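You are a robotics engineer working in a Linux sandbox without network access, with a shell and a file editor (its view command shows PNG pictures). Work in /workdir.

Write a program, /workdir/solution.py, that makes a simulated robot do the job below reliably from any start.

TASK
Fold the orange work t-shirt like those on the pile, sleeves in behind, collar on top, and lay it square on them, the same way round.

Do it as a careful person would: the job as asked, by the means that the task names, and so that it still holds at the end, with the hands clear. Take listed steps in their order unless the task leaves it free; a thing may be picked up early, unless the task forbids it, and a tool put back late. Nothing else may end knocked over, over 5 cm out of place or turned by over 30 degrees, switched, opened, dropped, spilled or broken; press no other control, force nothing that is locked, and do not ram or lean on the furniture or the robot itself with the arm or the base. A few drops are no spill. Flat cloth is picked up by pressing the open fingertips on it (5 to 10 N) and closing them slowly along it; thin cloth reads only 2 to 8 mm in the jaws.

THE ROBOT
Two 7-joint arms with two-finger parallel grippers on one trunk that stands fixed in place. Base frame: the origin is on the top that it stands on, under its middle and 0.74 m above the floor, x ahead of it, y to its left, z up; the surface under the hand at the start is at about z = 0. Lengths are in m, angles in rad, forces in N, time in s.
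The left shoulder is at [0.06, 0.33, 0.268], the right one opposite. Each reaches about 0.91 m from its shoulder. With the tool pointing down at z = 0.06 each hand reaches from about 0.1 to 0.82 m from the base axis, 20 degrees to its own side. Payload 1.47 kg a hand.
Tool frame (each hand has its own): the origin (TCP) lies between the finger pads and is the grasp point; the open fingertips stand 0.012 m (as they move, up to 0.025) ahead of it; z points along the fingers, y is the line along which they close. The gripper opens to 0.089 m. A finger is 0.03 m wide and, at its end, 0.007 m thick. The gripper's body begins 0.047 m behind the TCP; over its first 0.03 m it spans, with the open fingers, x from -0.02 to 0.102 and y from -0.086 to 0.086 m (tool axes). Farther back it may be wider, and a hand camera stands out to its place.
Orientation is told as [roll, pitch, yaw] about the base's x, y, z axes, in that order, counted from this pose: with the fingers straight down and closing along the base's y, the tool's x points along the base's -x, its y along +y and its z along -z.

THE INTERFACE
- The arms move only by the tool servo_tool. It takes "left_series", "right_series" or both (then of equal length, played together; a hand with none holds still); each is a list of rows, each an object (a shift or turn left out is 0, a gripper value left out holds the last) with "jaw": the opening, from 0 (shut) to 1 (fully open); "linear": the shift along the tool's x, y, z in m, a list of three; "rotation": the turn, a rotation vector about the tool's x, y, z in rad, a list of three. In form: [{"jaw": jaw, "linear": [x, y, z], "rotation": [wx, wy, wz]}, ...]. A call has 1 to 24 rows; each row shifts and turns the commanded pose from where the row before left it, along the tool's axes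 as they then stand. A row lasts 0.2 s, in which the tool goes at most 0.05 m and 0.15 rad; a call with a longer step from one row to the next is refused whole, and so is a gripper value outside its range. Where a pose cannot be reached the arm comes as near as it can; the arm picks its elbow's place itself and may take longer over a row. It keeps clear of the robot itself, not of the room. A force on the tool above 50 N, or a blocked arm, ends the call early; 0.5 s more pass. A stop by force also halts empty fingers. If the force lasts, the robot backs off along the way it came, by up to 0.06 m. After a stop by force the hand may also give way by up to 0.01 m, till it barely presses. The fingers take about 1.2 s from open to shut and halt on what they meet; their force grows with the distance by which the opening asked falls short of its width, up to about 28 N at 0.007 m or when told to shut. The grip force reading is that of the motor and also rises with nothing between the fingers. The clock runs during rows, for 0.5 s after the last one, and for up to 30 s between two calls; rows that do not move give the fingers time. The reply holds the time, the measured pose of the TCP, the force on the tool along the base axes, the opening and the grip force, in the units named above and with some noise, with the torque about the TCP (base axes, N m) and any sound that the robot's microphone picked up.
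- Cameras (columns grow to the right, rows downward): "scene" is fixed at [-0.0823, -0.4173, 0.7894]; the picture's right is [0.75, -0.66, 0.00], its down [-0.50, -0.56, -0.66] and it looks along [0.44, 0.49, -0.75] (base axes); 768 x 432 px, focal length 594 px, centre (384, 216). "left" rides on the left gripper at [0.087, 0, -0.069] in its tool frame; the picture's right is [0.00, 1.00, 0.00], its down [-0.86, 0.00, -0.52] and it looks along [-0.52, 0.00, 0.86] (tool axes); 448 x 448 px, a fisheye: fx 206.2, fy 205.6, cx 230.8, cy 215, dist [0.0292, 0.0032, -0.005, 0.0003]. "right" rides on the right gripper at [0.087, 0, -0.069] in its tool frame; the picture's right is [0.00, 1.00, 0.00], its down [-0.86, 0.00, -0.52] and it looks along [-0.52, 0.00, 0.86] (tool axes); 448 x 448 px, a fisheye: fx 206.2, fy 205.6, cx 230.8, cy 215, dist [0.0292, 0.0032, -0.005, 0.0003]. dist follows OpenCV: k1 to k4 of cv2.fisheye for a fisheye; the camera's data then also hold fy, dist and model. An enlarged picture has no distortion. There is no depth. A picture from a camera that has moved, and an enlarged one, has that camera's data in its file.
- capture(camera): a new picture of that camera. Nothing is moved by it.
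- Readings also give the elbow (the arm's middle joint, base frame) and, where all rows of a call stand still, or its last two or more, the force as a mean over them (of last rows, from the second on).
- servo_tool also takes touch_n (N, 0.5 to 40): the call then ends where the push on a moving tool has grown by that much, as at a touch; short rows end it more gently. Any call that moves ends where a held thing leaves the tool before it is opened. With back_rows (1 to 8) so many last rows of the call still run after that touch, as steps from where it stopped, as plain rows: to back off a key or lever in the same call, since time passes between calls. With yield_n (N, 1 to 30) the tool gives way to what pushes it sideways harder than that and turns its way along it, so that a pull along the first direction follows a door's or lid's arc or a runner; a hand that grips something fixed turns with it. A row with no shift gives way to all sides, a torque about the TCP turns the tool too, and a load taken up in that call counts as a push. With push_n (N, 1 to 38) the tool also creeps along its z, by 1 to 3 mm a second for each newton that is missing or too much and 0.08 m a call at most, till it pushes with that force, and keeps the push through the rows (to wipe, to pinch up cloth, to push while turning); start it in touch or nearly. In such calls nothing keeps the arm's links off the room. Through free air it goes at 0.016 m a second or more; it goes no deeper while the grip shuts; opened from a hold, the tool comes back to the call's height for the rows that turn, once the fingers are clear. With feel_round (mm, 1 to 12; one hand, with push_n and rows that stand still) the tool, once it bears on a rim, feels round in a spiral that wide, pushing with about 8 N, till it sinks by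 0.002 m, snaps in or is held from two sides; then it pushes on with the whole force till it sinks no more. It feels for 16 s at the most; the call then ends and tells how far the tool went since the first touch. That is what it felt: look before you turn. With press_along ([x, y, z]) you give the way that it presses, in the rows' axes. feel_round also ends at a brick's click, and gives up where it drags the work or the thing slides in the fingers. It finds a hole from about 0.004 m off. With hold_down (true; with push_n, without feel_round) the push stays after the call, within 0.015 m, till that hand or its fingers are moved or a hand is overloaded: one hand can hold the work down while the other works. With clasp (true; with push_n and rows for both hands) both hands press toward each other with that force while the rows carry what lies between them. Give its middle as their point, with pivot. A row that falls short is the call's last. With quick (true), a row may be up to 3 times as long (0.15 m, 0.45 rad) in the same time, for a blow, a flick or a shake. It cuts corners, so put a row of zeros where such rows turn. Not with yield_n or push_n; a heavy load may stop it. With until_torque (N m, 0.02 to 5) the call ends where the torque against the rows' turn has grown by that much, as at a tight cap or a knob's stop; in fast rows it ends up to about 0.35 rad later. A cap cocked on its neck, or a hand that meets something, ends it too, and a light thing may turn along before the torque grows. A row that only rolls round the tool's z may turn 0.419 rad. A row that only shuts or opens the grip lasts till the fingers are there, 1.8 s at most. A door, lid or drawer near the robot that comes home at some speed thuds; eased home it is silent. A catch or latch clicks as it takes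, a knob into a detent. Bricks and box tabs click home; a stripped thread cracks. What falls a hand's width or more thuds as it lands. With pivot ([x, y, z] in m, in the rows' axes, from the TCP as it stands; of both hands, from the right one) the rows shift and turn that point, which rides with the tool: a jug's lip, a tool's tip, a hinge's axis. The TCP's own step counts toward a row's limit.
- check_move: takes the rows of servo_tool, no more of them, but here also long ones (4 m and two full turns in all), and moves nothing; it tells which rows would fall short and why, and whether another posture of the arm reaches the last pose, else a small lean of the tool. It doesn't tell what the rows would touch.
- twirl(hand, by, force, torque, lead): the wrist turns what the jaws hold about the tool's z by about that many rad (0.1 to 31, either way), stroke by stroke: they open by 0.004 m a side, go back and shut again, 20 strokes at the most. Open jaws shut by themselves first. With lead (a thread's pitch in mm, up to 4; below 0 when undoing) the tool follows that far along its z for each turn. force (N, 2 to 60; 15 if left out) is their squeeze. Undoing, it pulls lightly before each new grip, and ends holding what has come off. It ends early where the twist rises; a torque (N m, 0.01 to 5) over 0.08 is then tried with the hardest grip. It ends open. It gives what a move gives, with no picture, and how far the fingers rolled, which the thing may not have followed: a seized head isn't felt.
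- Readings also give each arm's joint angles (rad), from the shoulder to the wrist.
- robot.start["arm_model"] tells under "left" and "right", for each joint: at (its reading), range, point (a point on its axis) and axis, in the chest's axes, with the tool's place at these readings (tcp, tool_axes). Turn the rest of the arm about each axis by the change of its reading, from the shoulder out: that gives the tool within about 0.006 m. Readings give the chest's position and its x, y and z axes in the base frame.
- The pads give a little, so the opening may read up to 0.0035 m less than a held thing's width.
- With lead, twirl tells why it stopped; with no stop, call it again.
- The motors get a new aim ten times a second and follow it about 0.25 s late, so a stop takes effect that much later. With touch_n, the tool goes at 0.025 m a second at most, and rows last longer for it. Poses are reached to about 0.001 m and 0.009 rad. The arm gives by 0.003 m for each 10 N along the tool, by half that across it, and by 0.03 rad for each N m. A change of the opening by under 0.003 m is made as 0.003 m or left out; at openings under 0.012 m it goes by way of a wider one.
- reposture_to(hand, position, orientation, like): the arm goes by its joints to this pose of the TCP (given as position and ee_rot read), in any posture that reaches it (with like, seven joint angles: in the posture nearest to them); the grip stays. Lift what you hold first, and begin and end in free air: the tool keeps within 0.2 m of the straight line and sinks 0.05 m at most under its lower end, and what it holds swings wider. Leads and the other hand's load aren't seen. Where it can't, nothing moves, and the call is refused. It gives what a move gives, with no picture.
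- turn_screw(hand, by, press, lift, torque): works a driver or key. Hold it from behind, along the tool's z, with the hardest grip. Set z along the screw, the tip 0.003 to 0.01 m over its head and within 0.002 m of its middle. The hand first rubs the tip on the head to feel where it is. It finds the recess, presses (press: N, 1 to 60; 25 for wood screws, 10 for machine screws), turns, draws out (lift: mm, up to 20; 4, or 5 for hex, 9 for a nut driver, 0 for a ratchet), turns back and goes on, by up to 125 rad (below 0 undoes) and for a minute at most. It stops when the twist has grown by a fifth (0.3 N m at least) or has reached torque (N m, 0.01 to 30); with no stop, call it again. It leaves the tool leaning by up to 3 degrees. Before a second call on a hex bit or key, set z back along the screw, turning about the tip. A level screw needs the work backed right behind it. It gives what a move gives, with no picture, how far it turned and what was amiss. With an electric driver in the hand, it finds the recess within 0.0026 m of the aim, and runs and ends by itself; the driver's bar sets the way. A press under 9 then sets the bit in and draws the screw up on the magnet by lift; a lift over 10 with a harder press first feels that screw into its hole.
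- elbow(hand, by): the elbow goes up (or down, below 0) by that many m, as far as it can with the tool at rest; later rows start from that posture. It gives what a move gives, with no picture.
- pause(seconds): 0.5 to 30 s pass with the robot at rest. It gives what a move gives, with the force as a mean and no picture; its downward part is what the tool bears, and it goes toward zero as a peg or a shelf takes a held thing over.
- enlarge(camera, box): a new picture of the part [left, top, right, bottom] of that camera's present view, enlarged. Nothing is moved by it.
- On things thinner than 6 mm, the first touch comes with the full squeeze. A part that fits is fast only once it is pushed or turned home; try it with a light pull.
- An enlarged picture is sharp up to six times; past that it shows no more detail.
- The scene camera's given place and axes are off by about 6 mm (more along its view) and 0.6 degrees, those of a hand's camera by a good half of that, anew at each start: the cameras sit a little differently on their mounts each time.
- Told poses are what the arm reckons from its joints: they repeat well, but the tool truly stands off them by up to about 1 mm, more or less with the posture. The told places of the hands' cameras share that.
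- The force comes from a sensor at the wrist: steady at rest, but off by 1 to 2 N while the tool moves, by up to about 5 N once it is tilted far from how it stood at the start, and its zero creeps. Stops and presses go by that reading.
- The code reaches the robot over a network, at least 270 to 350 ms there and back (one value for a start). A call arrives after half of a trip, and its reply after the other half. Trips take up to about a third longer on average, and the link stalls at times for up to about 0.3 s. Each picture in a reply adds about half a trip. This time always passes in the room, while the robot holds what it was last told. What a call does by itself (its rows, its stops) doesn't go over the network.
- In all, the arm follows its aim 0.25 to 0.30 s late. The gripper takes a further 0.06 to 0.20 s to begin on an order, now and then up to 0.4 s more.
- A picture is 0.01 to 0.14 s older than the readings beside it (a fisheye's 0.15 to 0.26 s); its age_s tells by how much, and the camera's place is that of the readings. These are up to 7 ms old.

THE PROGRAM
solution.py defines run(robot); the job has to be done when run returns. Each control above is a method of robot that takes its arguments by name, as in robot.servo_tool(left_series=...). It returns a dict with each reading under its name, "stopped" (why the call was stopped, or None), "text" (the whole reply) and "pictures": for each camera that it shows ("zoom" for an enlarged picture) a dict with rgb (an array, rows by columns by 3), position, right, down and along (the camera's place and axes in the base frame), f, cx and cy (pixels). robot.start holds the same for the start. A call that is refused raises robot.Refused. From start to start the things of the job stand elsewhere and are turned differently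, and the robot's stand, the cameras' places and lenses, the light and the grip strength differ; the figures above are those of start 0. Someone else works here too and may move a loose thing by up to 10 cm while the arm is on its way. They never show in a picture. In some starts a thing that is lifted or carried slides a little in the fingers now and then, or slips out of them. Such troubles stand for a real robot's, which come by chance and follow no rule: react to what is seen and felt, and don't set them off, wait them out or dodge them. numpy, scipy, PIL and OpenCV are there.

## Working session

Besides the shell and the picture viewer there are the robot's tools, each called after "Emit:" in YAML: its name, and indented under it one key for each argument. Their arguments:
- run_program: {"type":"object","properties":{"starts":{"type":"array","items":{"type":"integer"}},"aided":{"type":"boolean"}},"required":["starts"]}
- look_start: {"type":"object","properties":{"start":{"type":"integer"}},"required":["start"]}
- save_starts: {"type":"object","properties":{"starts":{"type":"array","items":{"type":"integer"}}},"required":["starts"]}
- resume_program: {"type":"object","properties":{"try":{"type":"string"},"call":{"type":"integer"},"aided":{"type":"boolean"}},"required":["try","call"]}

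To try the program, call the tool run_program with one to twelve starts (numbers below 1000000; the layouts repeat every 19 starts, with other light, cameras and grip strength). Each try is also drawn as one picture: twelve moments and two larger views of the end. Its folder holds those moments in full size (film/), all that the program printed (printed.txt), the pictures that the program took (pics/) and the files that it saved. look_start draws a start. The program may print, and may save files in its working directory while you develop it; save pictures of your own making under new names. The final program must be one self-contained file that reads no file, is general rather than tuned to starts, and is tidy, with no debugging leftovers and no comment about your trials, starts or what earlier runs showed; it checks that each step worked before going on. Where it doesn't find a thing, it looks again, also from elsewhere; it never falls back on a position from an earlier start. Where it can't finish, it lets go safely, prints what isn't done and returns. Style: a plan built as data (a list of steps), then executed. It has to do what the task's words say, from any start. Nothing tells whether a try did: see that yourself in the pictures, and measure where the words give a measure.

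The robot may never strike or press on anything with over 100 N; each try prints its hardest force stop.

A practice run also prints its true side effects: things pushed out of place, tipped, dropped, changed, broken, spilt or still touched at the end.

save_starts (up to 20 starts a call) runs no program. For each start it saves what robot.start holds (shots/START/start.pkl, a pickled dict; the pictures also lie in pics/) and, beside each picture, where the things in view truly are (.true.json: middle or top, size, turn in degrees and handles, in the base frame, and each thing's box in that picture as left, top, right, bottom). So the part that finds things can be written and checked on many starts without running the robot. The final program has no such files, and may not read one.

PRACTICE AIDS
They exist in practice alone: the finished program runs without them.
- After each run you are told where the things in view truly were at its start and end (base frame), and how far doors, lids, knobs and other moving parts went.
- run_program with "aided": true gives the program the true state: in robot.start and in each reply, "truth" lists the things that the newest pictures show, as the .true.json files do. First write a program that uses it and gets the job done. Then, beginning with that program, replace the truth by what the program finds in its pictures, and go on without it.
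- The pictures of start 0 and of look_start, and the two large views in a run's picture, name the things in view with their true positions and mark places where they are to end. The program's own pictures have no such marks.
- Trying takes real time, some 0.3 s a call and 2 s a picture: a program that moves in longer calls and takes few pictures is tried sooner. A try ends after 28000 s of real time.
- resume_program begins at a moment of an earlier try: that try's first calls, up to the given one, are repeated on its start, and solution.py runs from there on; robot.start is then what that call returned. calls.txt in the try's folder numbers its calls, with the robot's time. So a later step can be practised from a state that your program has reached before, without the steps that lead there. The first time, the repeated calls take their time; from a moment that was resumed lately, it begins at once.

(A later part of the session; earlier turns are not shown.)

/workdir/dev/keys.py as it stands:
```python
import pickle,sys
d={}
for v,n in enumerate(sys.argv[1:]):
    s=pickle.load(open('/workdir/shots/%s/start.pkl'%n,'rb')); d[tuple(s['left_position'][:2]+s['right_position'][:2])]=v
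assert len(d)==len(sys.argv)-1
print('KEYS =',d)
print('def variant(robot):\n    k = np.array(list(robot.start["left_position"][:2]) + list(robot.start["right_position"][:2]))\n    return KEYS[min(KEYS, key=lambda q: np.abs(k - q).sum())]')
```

View /workdir/tmp/a.jpg

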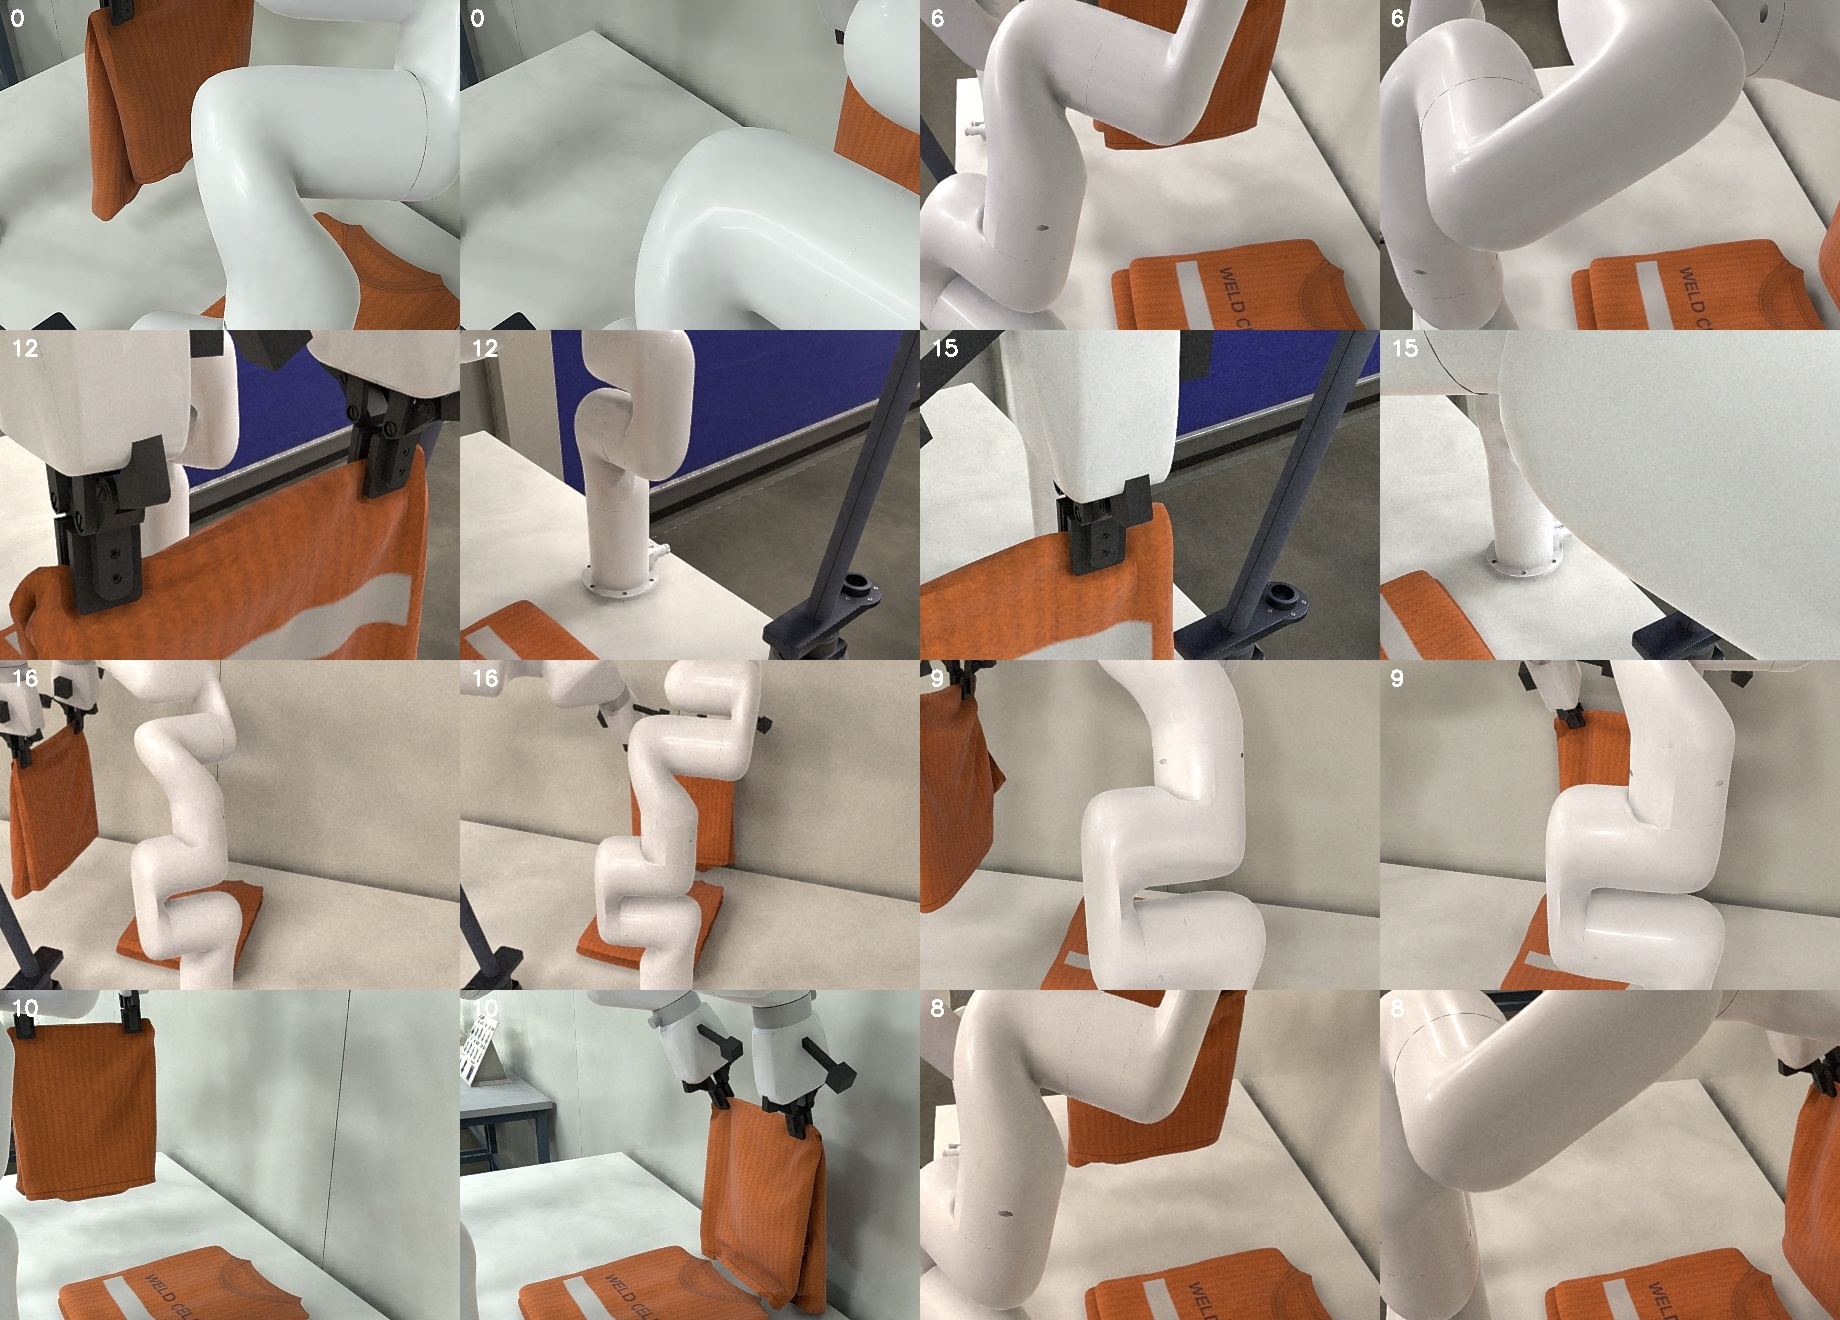

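View /workdir/tmp/b.jpg

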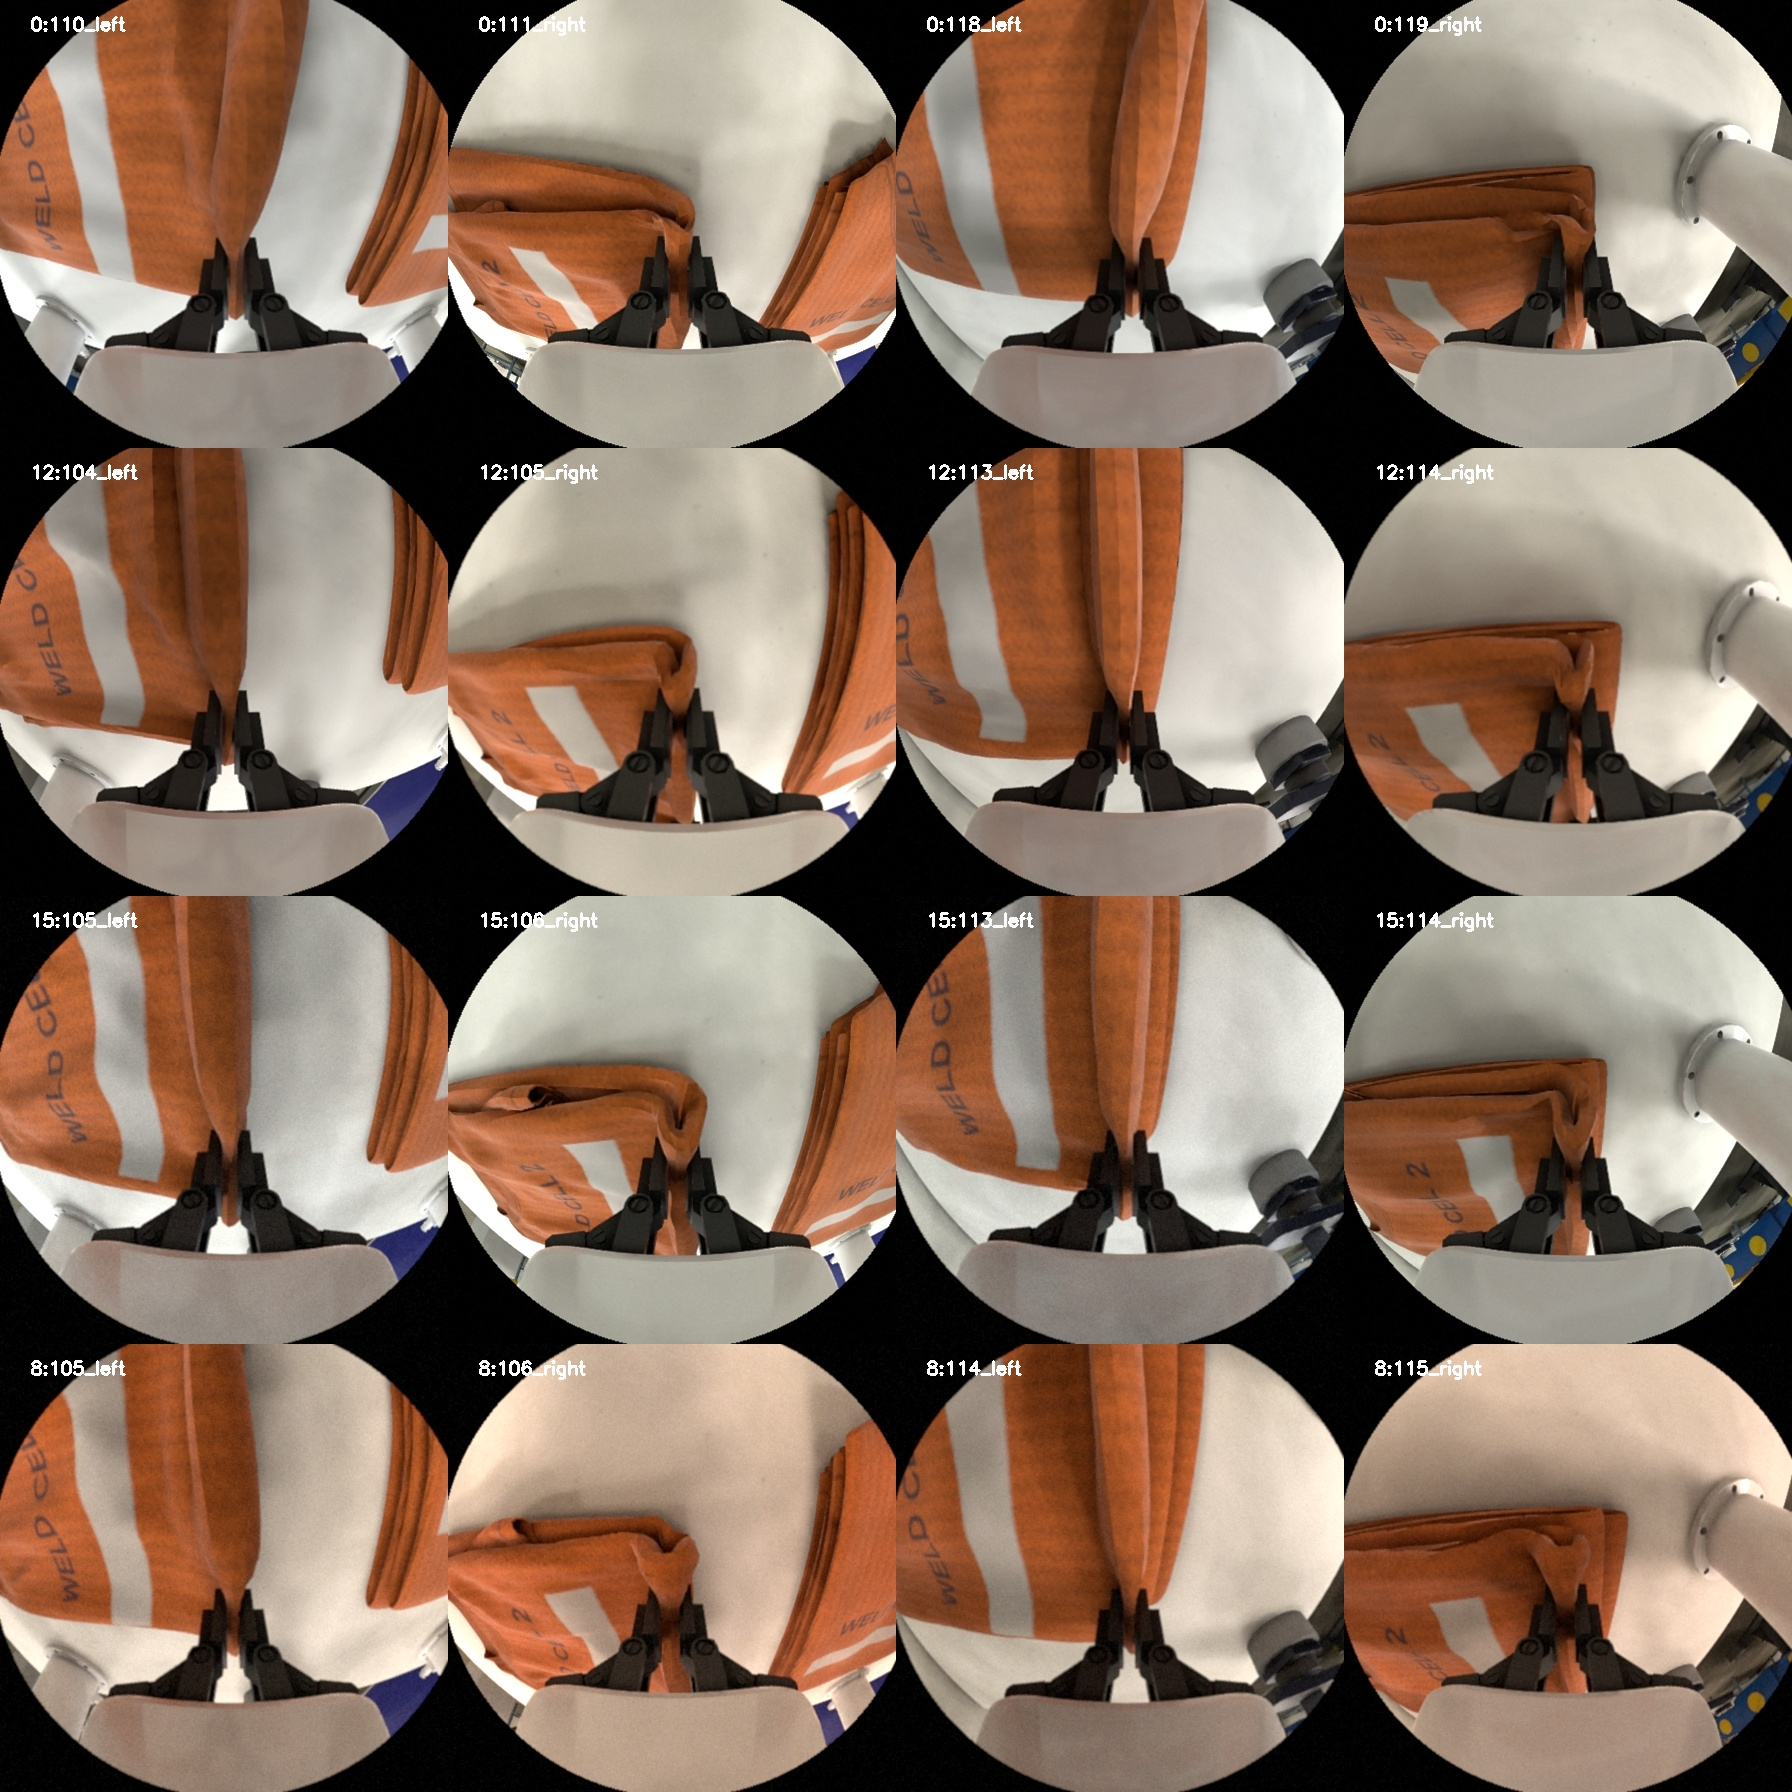

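```bash
cd /workdir; ls; ls dev; cat dev/build.sh; wc -l dev/c1_base.py dev/c5_job.py; cat dev/c1_base.py
```

```text
dev
pics
runs
shots
solution.py
start0
tmp
build.sh
c1_base.py
c1_base_024.py
c2_job.py
c3_job.py
c4_job.py
c5_job.py
dbg.py
dry1.py
e1.py
e2.py
e3.py
e4.py
e5.py
e6.py
e7.py
e7a.py
e8.py
half.py
heap.py
keys.py
kin.py
last.py
lib0.py
lib1.py
lib2.py
lib3.py
lib4.py
meas.py
meas2.py
mock.py
mock2.py
mock3.py
mock4.py
mock5.py
mock6.py
mont.py
near.py
nth.py
pinches.py
pp.py
probe.py
probe2.py
sel.py
stack.py
tab.py
tops.py
tpl.py
v15.py
v16.py
v17.py
v19.py
v20.py
v24.py
v26.py
view.py
vis.py
#!/bin/bash
# build.sh variants.py starts...
cd /workdir; v=$1; shift
(cat dev/c1_base.py dev/c5_job.py dev/dbg.py; python3 dev/keys.py "$@" | head -1; cat dev/$v) > solution.py
  369 dev/c1_base.py
  414 dev/c5_job.py
  783 total
"""Fold the orange work t-shirt and lay it square on the pile.

The shirt is spread out and turned face down, both sides are folded onto its back,
and the collar half is folded over the hem half. Laying it on the pile takes two
hands and the left one cannot reach the pile, so the pile is slid over for that and
slid back afterwards.

On a shirt, u runs toward the collar and v to the left of that. Metres and radians.
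"""
from dataclasses import dataclass, replace

import cv2
import numpy as np
from scipy import ndimage
from scipy.spatial.transform import Rotation

PI = np.pi
QUARTER = PI / 2


class Trouble(Exception):
    """A step did not work."""


class Slip(Trouble):
    """The cloth left the fingers."""


def require(condition, complaint):
    if not condition:
        raise Trouble(complaint)


# ---------------------------------------------------------------- plane geometry

def heading(angle):
    return np.array([np.cos(angle), np.sin(angle)])


def angle_of(vector):
    return float(np.arctan2(vector[1], vector[0]))


def left_of(vector):
    return np.array([-vector[1], vector[0]])


def cross(a, b):
    return a[..., 0] * b[..., 1] - a[..., 1] * b[..., 0]


def distance(a, b):
    return np.linalg.norm(np.subtract(a, b), axis=-1)


def at(xy, z):
    return np.array([xy[0], xy[1], z], float)


def wrap(angle, near, period=2 * PI):
    """The equivalent angle that lies closest to near."""
    return near + (angle - near + period / 2) % period - period / 2


class Frame:
    """A place and a direction on the table, with the outline of what lies there."""

    def __init__(self, origin, angle, outline=None):
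        self.origin, self.angle, self.outline = np.array(origin, float), angle, outline
        self.u = heading(angle)
        self.v = left_of(self.u)

    def world(self, u, v):
        return self.origin + u * self.u + v * self.v

    def local(self, points):
        return (np.asarray(points) - self.origin) @ np.stack([self.u, self.v], 1)

    def span(self, axis, offset):
        """Where a line along u (axis 0) or v (axis 1) enters and leaves the outline."""
        points = self.local(self.outline)
        hits = points[np.abs(points[:, 1 - axis] - offset) < 0.004, axis]
        require(len(hits), "the shirt's outline is not as it should be")
        return np.array([hits.min(), hits.max()])

    def fitted(self, across):
        """The frame whose u runs along the outline's right side (across 0) or its middle (across 0.5)."""
        us = self.local(self.outline)[:, 0]
        along = us.min() + np.ptp(us) * np.linspace(0.12, 0.88, 13)
        slant, offset = np.polyfit(along, [self.span(1, u) @ (1 - across, across) for u in along], 1)
        return Frame(self.world(0, offset), self.angle + slant, self.outline)


# ---------------------------------------------------------------- seeing

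CELL = 0.002
GRID = np.stack(np.meshgrid(np.arange(0.76, -0.14, -CELL), np.arange(0.8, -1.1, -CELL), indexing="ij"), -1)


def colours(picture, points, height):
    """What a hand camera's picture shows at these table places; black where it doesn't."""
    rays = np.dstack([points, np.full(points.shape[:2], height)]) - picture["position"]
    x, y, z = (rays @ np.asarray(picture[axis]) for axis in ("right", "down", "along"))
    radius = np.hypot(x, y) + 1e-12
    theta = np.arctan2(radius, z)
    bent = theta * (1 + sum(k * theta ** (2 * n + 2) for n, k in enumerate(picture["dist"])))
    column = np.where(theta < 1.1, picture["cx"] + picture["f"] * bent * x / radius, -10)
    row = picture["cy"] + picture["fy"] * bent * y / radius
    return cv2.remap(picture["rgb"], column.astype("f4"), row.astype("f4"), cv2.INTER_CUBIC)


def orange(picture, height, points=GRID):
    """Which of these table places show orange cloth."""
    def warmth(rgb):
        return (rgb[..., 0] - rgb[..., 2]) / (rgb.sum(2) + 15)

    whole = picture["rgb"].astype("f4")
    plain = (whole.sum(2) > 200) & (warmth(whole) < 0.2)
    cast = np.median(warmth(whole)[plain]) if plain.any() else 0.0
    rgb = cv2.GaussianBlur(colours(picture, points, height).astype("f4"), (0, 0), 0.8)
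    return (warmth(rgb) > cast + 0.17) & (rgb[..., 0] > 1.25 * rgb[..., 1])


def morph(mask, operation, size):
    kernel = cv2.getStructuringElement(cv2.MORPH_ELLIPSE, (size, size))
    return cv2.morphologyEx(mask.astype("u1"), operation, kernel) > 0


def regions(mask, least_area):
    labels, count = ndimage.label(mask)
    areas = np.bincount(labels.ravel()) * CELL ** 2
    return [labels == n for n in range(1, count + 1) if areas[n] > least_area]


def patches(mask):
    return regions(ndimage.binary_fill_holes(morph(mask, cv2.MORPH_OPEN, 3)), 0.02)


def outline_of(patch):
    """The patch's edge, anticlockwise, as points one cell apart."""
    contours, _ = cv2.findContours(patch.astype("u1"), cv2.RETR_EXTERNAL, cv2.CHAIN_APPROX_NONE)
    columns, rows = max(contours, key=len)[:, 0].T
    points = ndimage.gaussian_filter1d(GRID[rows, columns], 1.0, axis=0, mode="wrap")
    if cross(points, np.roll(points, -1, 0)).sum() < 0:
        points = points[::-1]
    points = np.vstack([points, points[:1]])
    run = np.r_[0, np.cumsum(distance(points[1:], points[:-1]))]
    return np.stack([np.interp(np.arange(0, run[-1], CELL), run, points[:, k]) for k in (0, 1)], 1)


def edge_at(outline, index, further=0.0):
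    """The point that far along the outline from index, and the way into the cloth there."""
    stretch = outline[(index + round(further / CELL) + np.arange(-8, 9)) % len(outline)]
    return stretch.mean(0), left_of(heading(angle_of(stretch[-1] - stretch[0])))


def corners_of(outline, reach):
    """The outline's sharp outer corners as indices, and its turn over this reach at every point."""
    reach = round(reach / CELL)
    before, after = outline - np.roll(outline, reach, 0), np.roll(outline, -reach, 0) - outline
    turn = np.arctan2(cross(before, after), (before * after).sum(1))
    sharpest = turn == ndimage.maximum_filter1d(turn, 2 * reach + 1, mode="wrap")
    return np.flatnonzero(sharpest & (turn > 1.0)), turn


def find_edge(picture, length):
    """An edge of this length between two square corners of the nearest cloth: (outline, index of its end)."""
    cloths = patches(orange(picture, 0.003))
    if not cloths:
        return None
    outline = outline_of(min(cloths, key=lambda patch: distance(GRID[patch], picture["position"][:2]).min()))
    corners, turn = corners_of(outline, 0.04)
    corners = corners[turn[corners] > 1.1]
    for start, end in zip(corners, np.roll(corners, -1)):
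        if abs((end - start) % len(outline) * CELL - length) < 0.02 + 0.05 * length and abs(turn[end] - QUARTER) < 0.3:
            return outline, end
    return None


def stripes(mask):
    """The shirts' pale chest stripes, each as (region, frame across it)."""
    gaps = morph(morph(mask, cv2.MORPH_CLOSE, 27) & ~mask, cv2.MORPH_OPEN, 7)
    found = []
    for region in regions(gaps, 0.003):
        points = GRID[region]
        spread, axes = np.linalg.eigh(np.cov(points.T))
        width, length = np.sqrt(12 * spread)
        if 0.16 < length < 0.27 and 0.022 < width < 0.06:
            found.append((region, Frame(points.mean(0), angle_of(axes[:, 0]))))
    return found


def find_front(picture, height, near, within, least_y=-2.0):
    """The shirt front whose stripe is nearest to a place, as a frame on that stripe."""
    mask = orange(picture, height) & (GRID[..., 1] > least_y)
    for region, stripe in sorted(stripes(mask), key=lambda s: distance(s[1].origin, near)):
        if distance(stripe.origin, near) > within:
            break
        for patch in patches(mask | morph(region, cv2.MORPH_DILATE, 5)):
            if patch[region].any():
                outline = outline_of(patch)
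                ways = [Frame(stripe.origin, wrap(stripe.angle + turn, 0), outline) for turn in (0, PI)]
                front = min(ways, key=lambda way: abs(way.span(0, 0)[1] - COLLAR))
                if -0.08 < front.span(0, 0)[1] - COLLAR < 0.04:
                    return front
    return None


def find_back(picture, near):
    """The face-down shirt at a place, as a frame on its middle with u toward the robot's right."""
    mask = orange(picture, 0.008)
    cloths = [patch for patch in patches(mask) if distance(GRID[patch].mean(0), near) < 0.2]
    if not cloths or any(distance(stripe.origin, near) < 0.3 for _, stripe in stripes(mask)):
        return None
    outline = outline_of(max(cloths, key=np.sum))
    middle, _, degrees = cv2.minAreaRect(outline.astype("f4"))
    return Frame(middle, wrap(np.radians(degrees), -QUARTER, QUARTER), outline).fitted(0.5)


def share_of_cloth(picture, frame, us, vs, height=0.003):
    """How much of a rectangle in this frame shows orange cloth."""
    u, v = np.meshgrid(np.arange(*us, CELL / 2), np.arange(*vs, CELL / 2))
    return orange(picture, height, frame.world(u[..., None], v[..., None])).mean()


# ---------------------------------------------------------------- moving

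HANDS = ("left", "right")
SHOULDERS = {"left": np.array([0.06, 0.33, 0.268]), "right": np.array([0.06, -0.33, 0.268])}
TOOL_DOWN = np.diag([-1.0, 1.0, -1.0])
WIDE = 0.0887
GIVE = 0.0003               # how far the arm yields to each newton


@dataclass
class Pose:
    """Yaw counts on past a full turn, as the wrist does. The fingers are swung toward lean."""
    point: tuple
    yaw: float
    opening: float = None
    lean: tuple = None

    def rotation(self):
        swing = Rotation.from_rotvec([self.lean[1], -self.lean[0], 0.0])
        return (swing * Rotation.from_euler("z", self.yaw)).as_matrix() @ TOOL_DOWN

    def moved(self, shift, **changes):
        return replace(self, point=np.add(self.point, shift), **changes)


def needed_lean(hand, point):
    """The least lean with which the arm is neither stretched nor folded up at this point."""
    x, y, z = np.subtract(point, SHOULDERS[hand])
    radius = np.hypot(x, y)
    lean = np.arange(-0.6, 1.6, 0.01)
    wrist_out = radius - 0.27 * np.sin(lean) - 0.076 * np.cos(lean)
    wrist_up = z + 0.27 * np.cos(lean) - 0.076 * np.sin(lean)
    strain = np.maximum(np.hypot(wrist_out, wrist_up) - 0.615, 0) + np.maximum(0.16 - wrist_out, 0) * (wrist_up < 0.35)
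    return lean[np.argmin(strain + 0.006 * np.abs(lean))] * np.array([x, y]) / radius


def touch_height(pose):
    """How high the tool stands when its lowest fingertip meets the table."""
    link = (pose.opening / 2 - 0.009) / 0.055
    finger = 0.025 - 0.055 * (1 - np.sqrt(1 - link ** 2))
    return float(np.abs(pose.rotation()[2]) @ (0.012, pose.opening / 2, finger))


class Arms:
    """Moves the hands through poses in the base frame."""

    def __init__(self, robot):
        self.robot, self.reading = robot, robot.start
        self.pose = {hand: self.measured(hand) for hand in HANDS}
        self.holding = set()

    def measured(self, hand):
        point = np.array(self.reading[hand + "_position"])
        tool = Rotation.from_euler("xyz", self.reading[hand + "_ee_rot"])
        fingers = tool.apply([0, 0, -1])
        lean = np.arccos(np.clip(-fingers[2], -1, 1)) * heading(angle_of(fingers))
        yaw = angle_of((Rotation.from_rotvec([-lean[1], lean[0], 0]) * tool).apply([1, 0, 0]))
        wrist = self.reading[hand + "_joint angles"][6] * (1 if hand == "left" else -1)
        return Pose(point, wrap(yaw, angle_of(point - SHOULDERS[hand]) + PI + wrist), None, lean)

    def look(self, hand):
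        return self.robot.capture(camera=hand)["pictures"][hand]

    def settle(self, hand):
        """Rows are relative and their errors add up: take the hand's height anew from the reading."""
        height = self.reading[hand + "_position"][2] - GIVE * self.push(hand)
        self.pose[hand] = replace(self.pose[hand], point=at(self.pose[hand].point, height))

    def push(self, hand):
        return self.reading[hand + "_force"][2]

    def width(self, hand):
        return self.reading[hand + "_width"]

    def grips_cloth(self, hand):
        return 0.001 < self.width(hand) < 0.02

    def move(self, ways, step=0.045, **options):
        """Both hands pass their n-th poses together; a hand with fewer stays at its last."""
        stations = [{hand: way[min(n, len(way) - 1)] for hand, way in ways.items()} for n in range(max(map(len, ways.values())))]
        while stations:
            rows = self.rows_through(stations, step)
            count = -(-len(rows) // -(-len(rows) // 24))
            self.play({hand: [row[hand] for row in rows[:count]] for hand in ways}, options)
            for hand, pose in rows[count - 1].items():
                require(distance(self.reading[hand + "_position"], pose.point) < 0.03, f"the {hand} hand did not get there")
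            stations = rows[count:]

    def rows_through(self, stations, step):
        here, rows = self.pose, []
        for station in stations:
            there = {hand: pose if pose.lean is not None else replace(pose, lean=needed_lean(hand, pose.point))
                     for hand, pose in station.items()}
            count = max(self.rows_needed(here[hand], there[hand], step) for hand in there)
            rows += [{hand: self.between(here[hand], there[hand], k / count) for hand in there} for k in range(1, count + 1)]
            here = there
        return rows

    @staticmethod
    def between(a, b, share):
        def mix(first, second):
            return np.add(first, share * np.subtract(second, first))
        return Pose(mix(a.point, b.point), mix(a.yaw, b.yaw), b.opening, mix(a.lean, b.lean))

    @classmethod
    def rows_needed(cls, a, b, step):
        turns = Rotation.from_matrix([cls.between(a, b, k / 8).rotation() for k in range(9)])
        fastest = 8 * (turns[:-1].inv() * turns[1:]).magnitude().max()
        return max(1, int(np.ceil(max(distance(a.point, b.point) / step, fastest / 0.145) - 0.02)))

    def play(self, poses, options):
        series = {}
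        for hand, way in poses.items():
            series[hand + "_series"] = rows = []
            for a, b in zip([self.pose[hand]] + way, way):
                axes = a.rotation().T
                rows.append({"linear": (axes @ np.subtract(b.point, a.point)).tolist(),
                             "rotation": Rotation.from_matrix(axes @ b.rotation()).as_rotvec().tolist()})
                if b.opening is not None:
                    rows[-1]["jaw"] = min(b.opening / WIDE, 1.0)
        self.reading = self.robot.servo_tool(**series, **options)
        for hand, way in poses.items():
            fell_short = self.reading["stopped"] or f"{hand} hand out of reach" in self.reading["text"]
            self.pose[hand] = self.measured(hand) if fell_short else way[-1]
        if self.reading["stopped"]:
            raise (Slip if "left the tool" in self.reading["stopped"] else Trouble)(self.reading["stopped"])
        for hand in self.holding:
            require(self.grips_cloth(hand), f"the {hand} hand lost the shirt")

    def raise_elbows(self, swings=(0.3, 0.3)):
        """Bring the elbows, which drift aside, back above their arms."""
        for hand, mirror, swing in zip(HANDS, (-1, 1), swings):
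            joints, pose = self.reading[hand + "_joint angles"], self.pose[hand]
            if abs(joints[2] - swing) > 0.08 and pose.point[2] > 0.2:
                bearing = angle_of(np.subtract(pose.point, SHOULDERS[hand]))
                like = [mirror * bearing - swing, joints[1], swing, joints[3], 0.0, joints[5], mirror * (bearing + PI - pose.yaw)]
                turned = Rotation.from_matrix(pose.rotation() @ TOOL_DOWN).as_euler("xyz")
                self.reading = self.robot.reposture_to(hand=hand, position=list(map(float, pose.point)), orientation=turned.tolist(), like=like)

    def let_go(self, then, draw=(0.0, 0.0)):
        """Open while drawing aside, lift clear of the cloth, and go on through the poses in then."""
        self.holding.clear()
        self.move({hand: [self.pose[hand].moved(at(share * np.array(draw), rise), opening=0.04)
                          for share, rise in ((0.5, 0), (1, 0.03), (1, 0.08))] + then[hand] for hand in HANDS})
```

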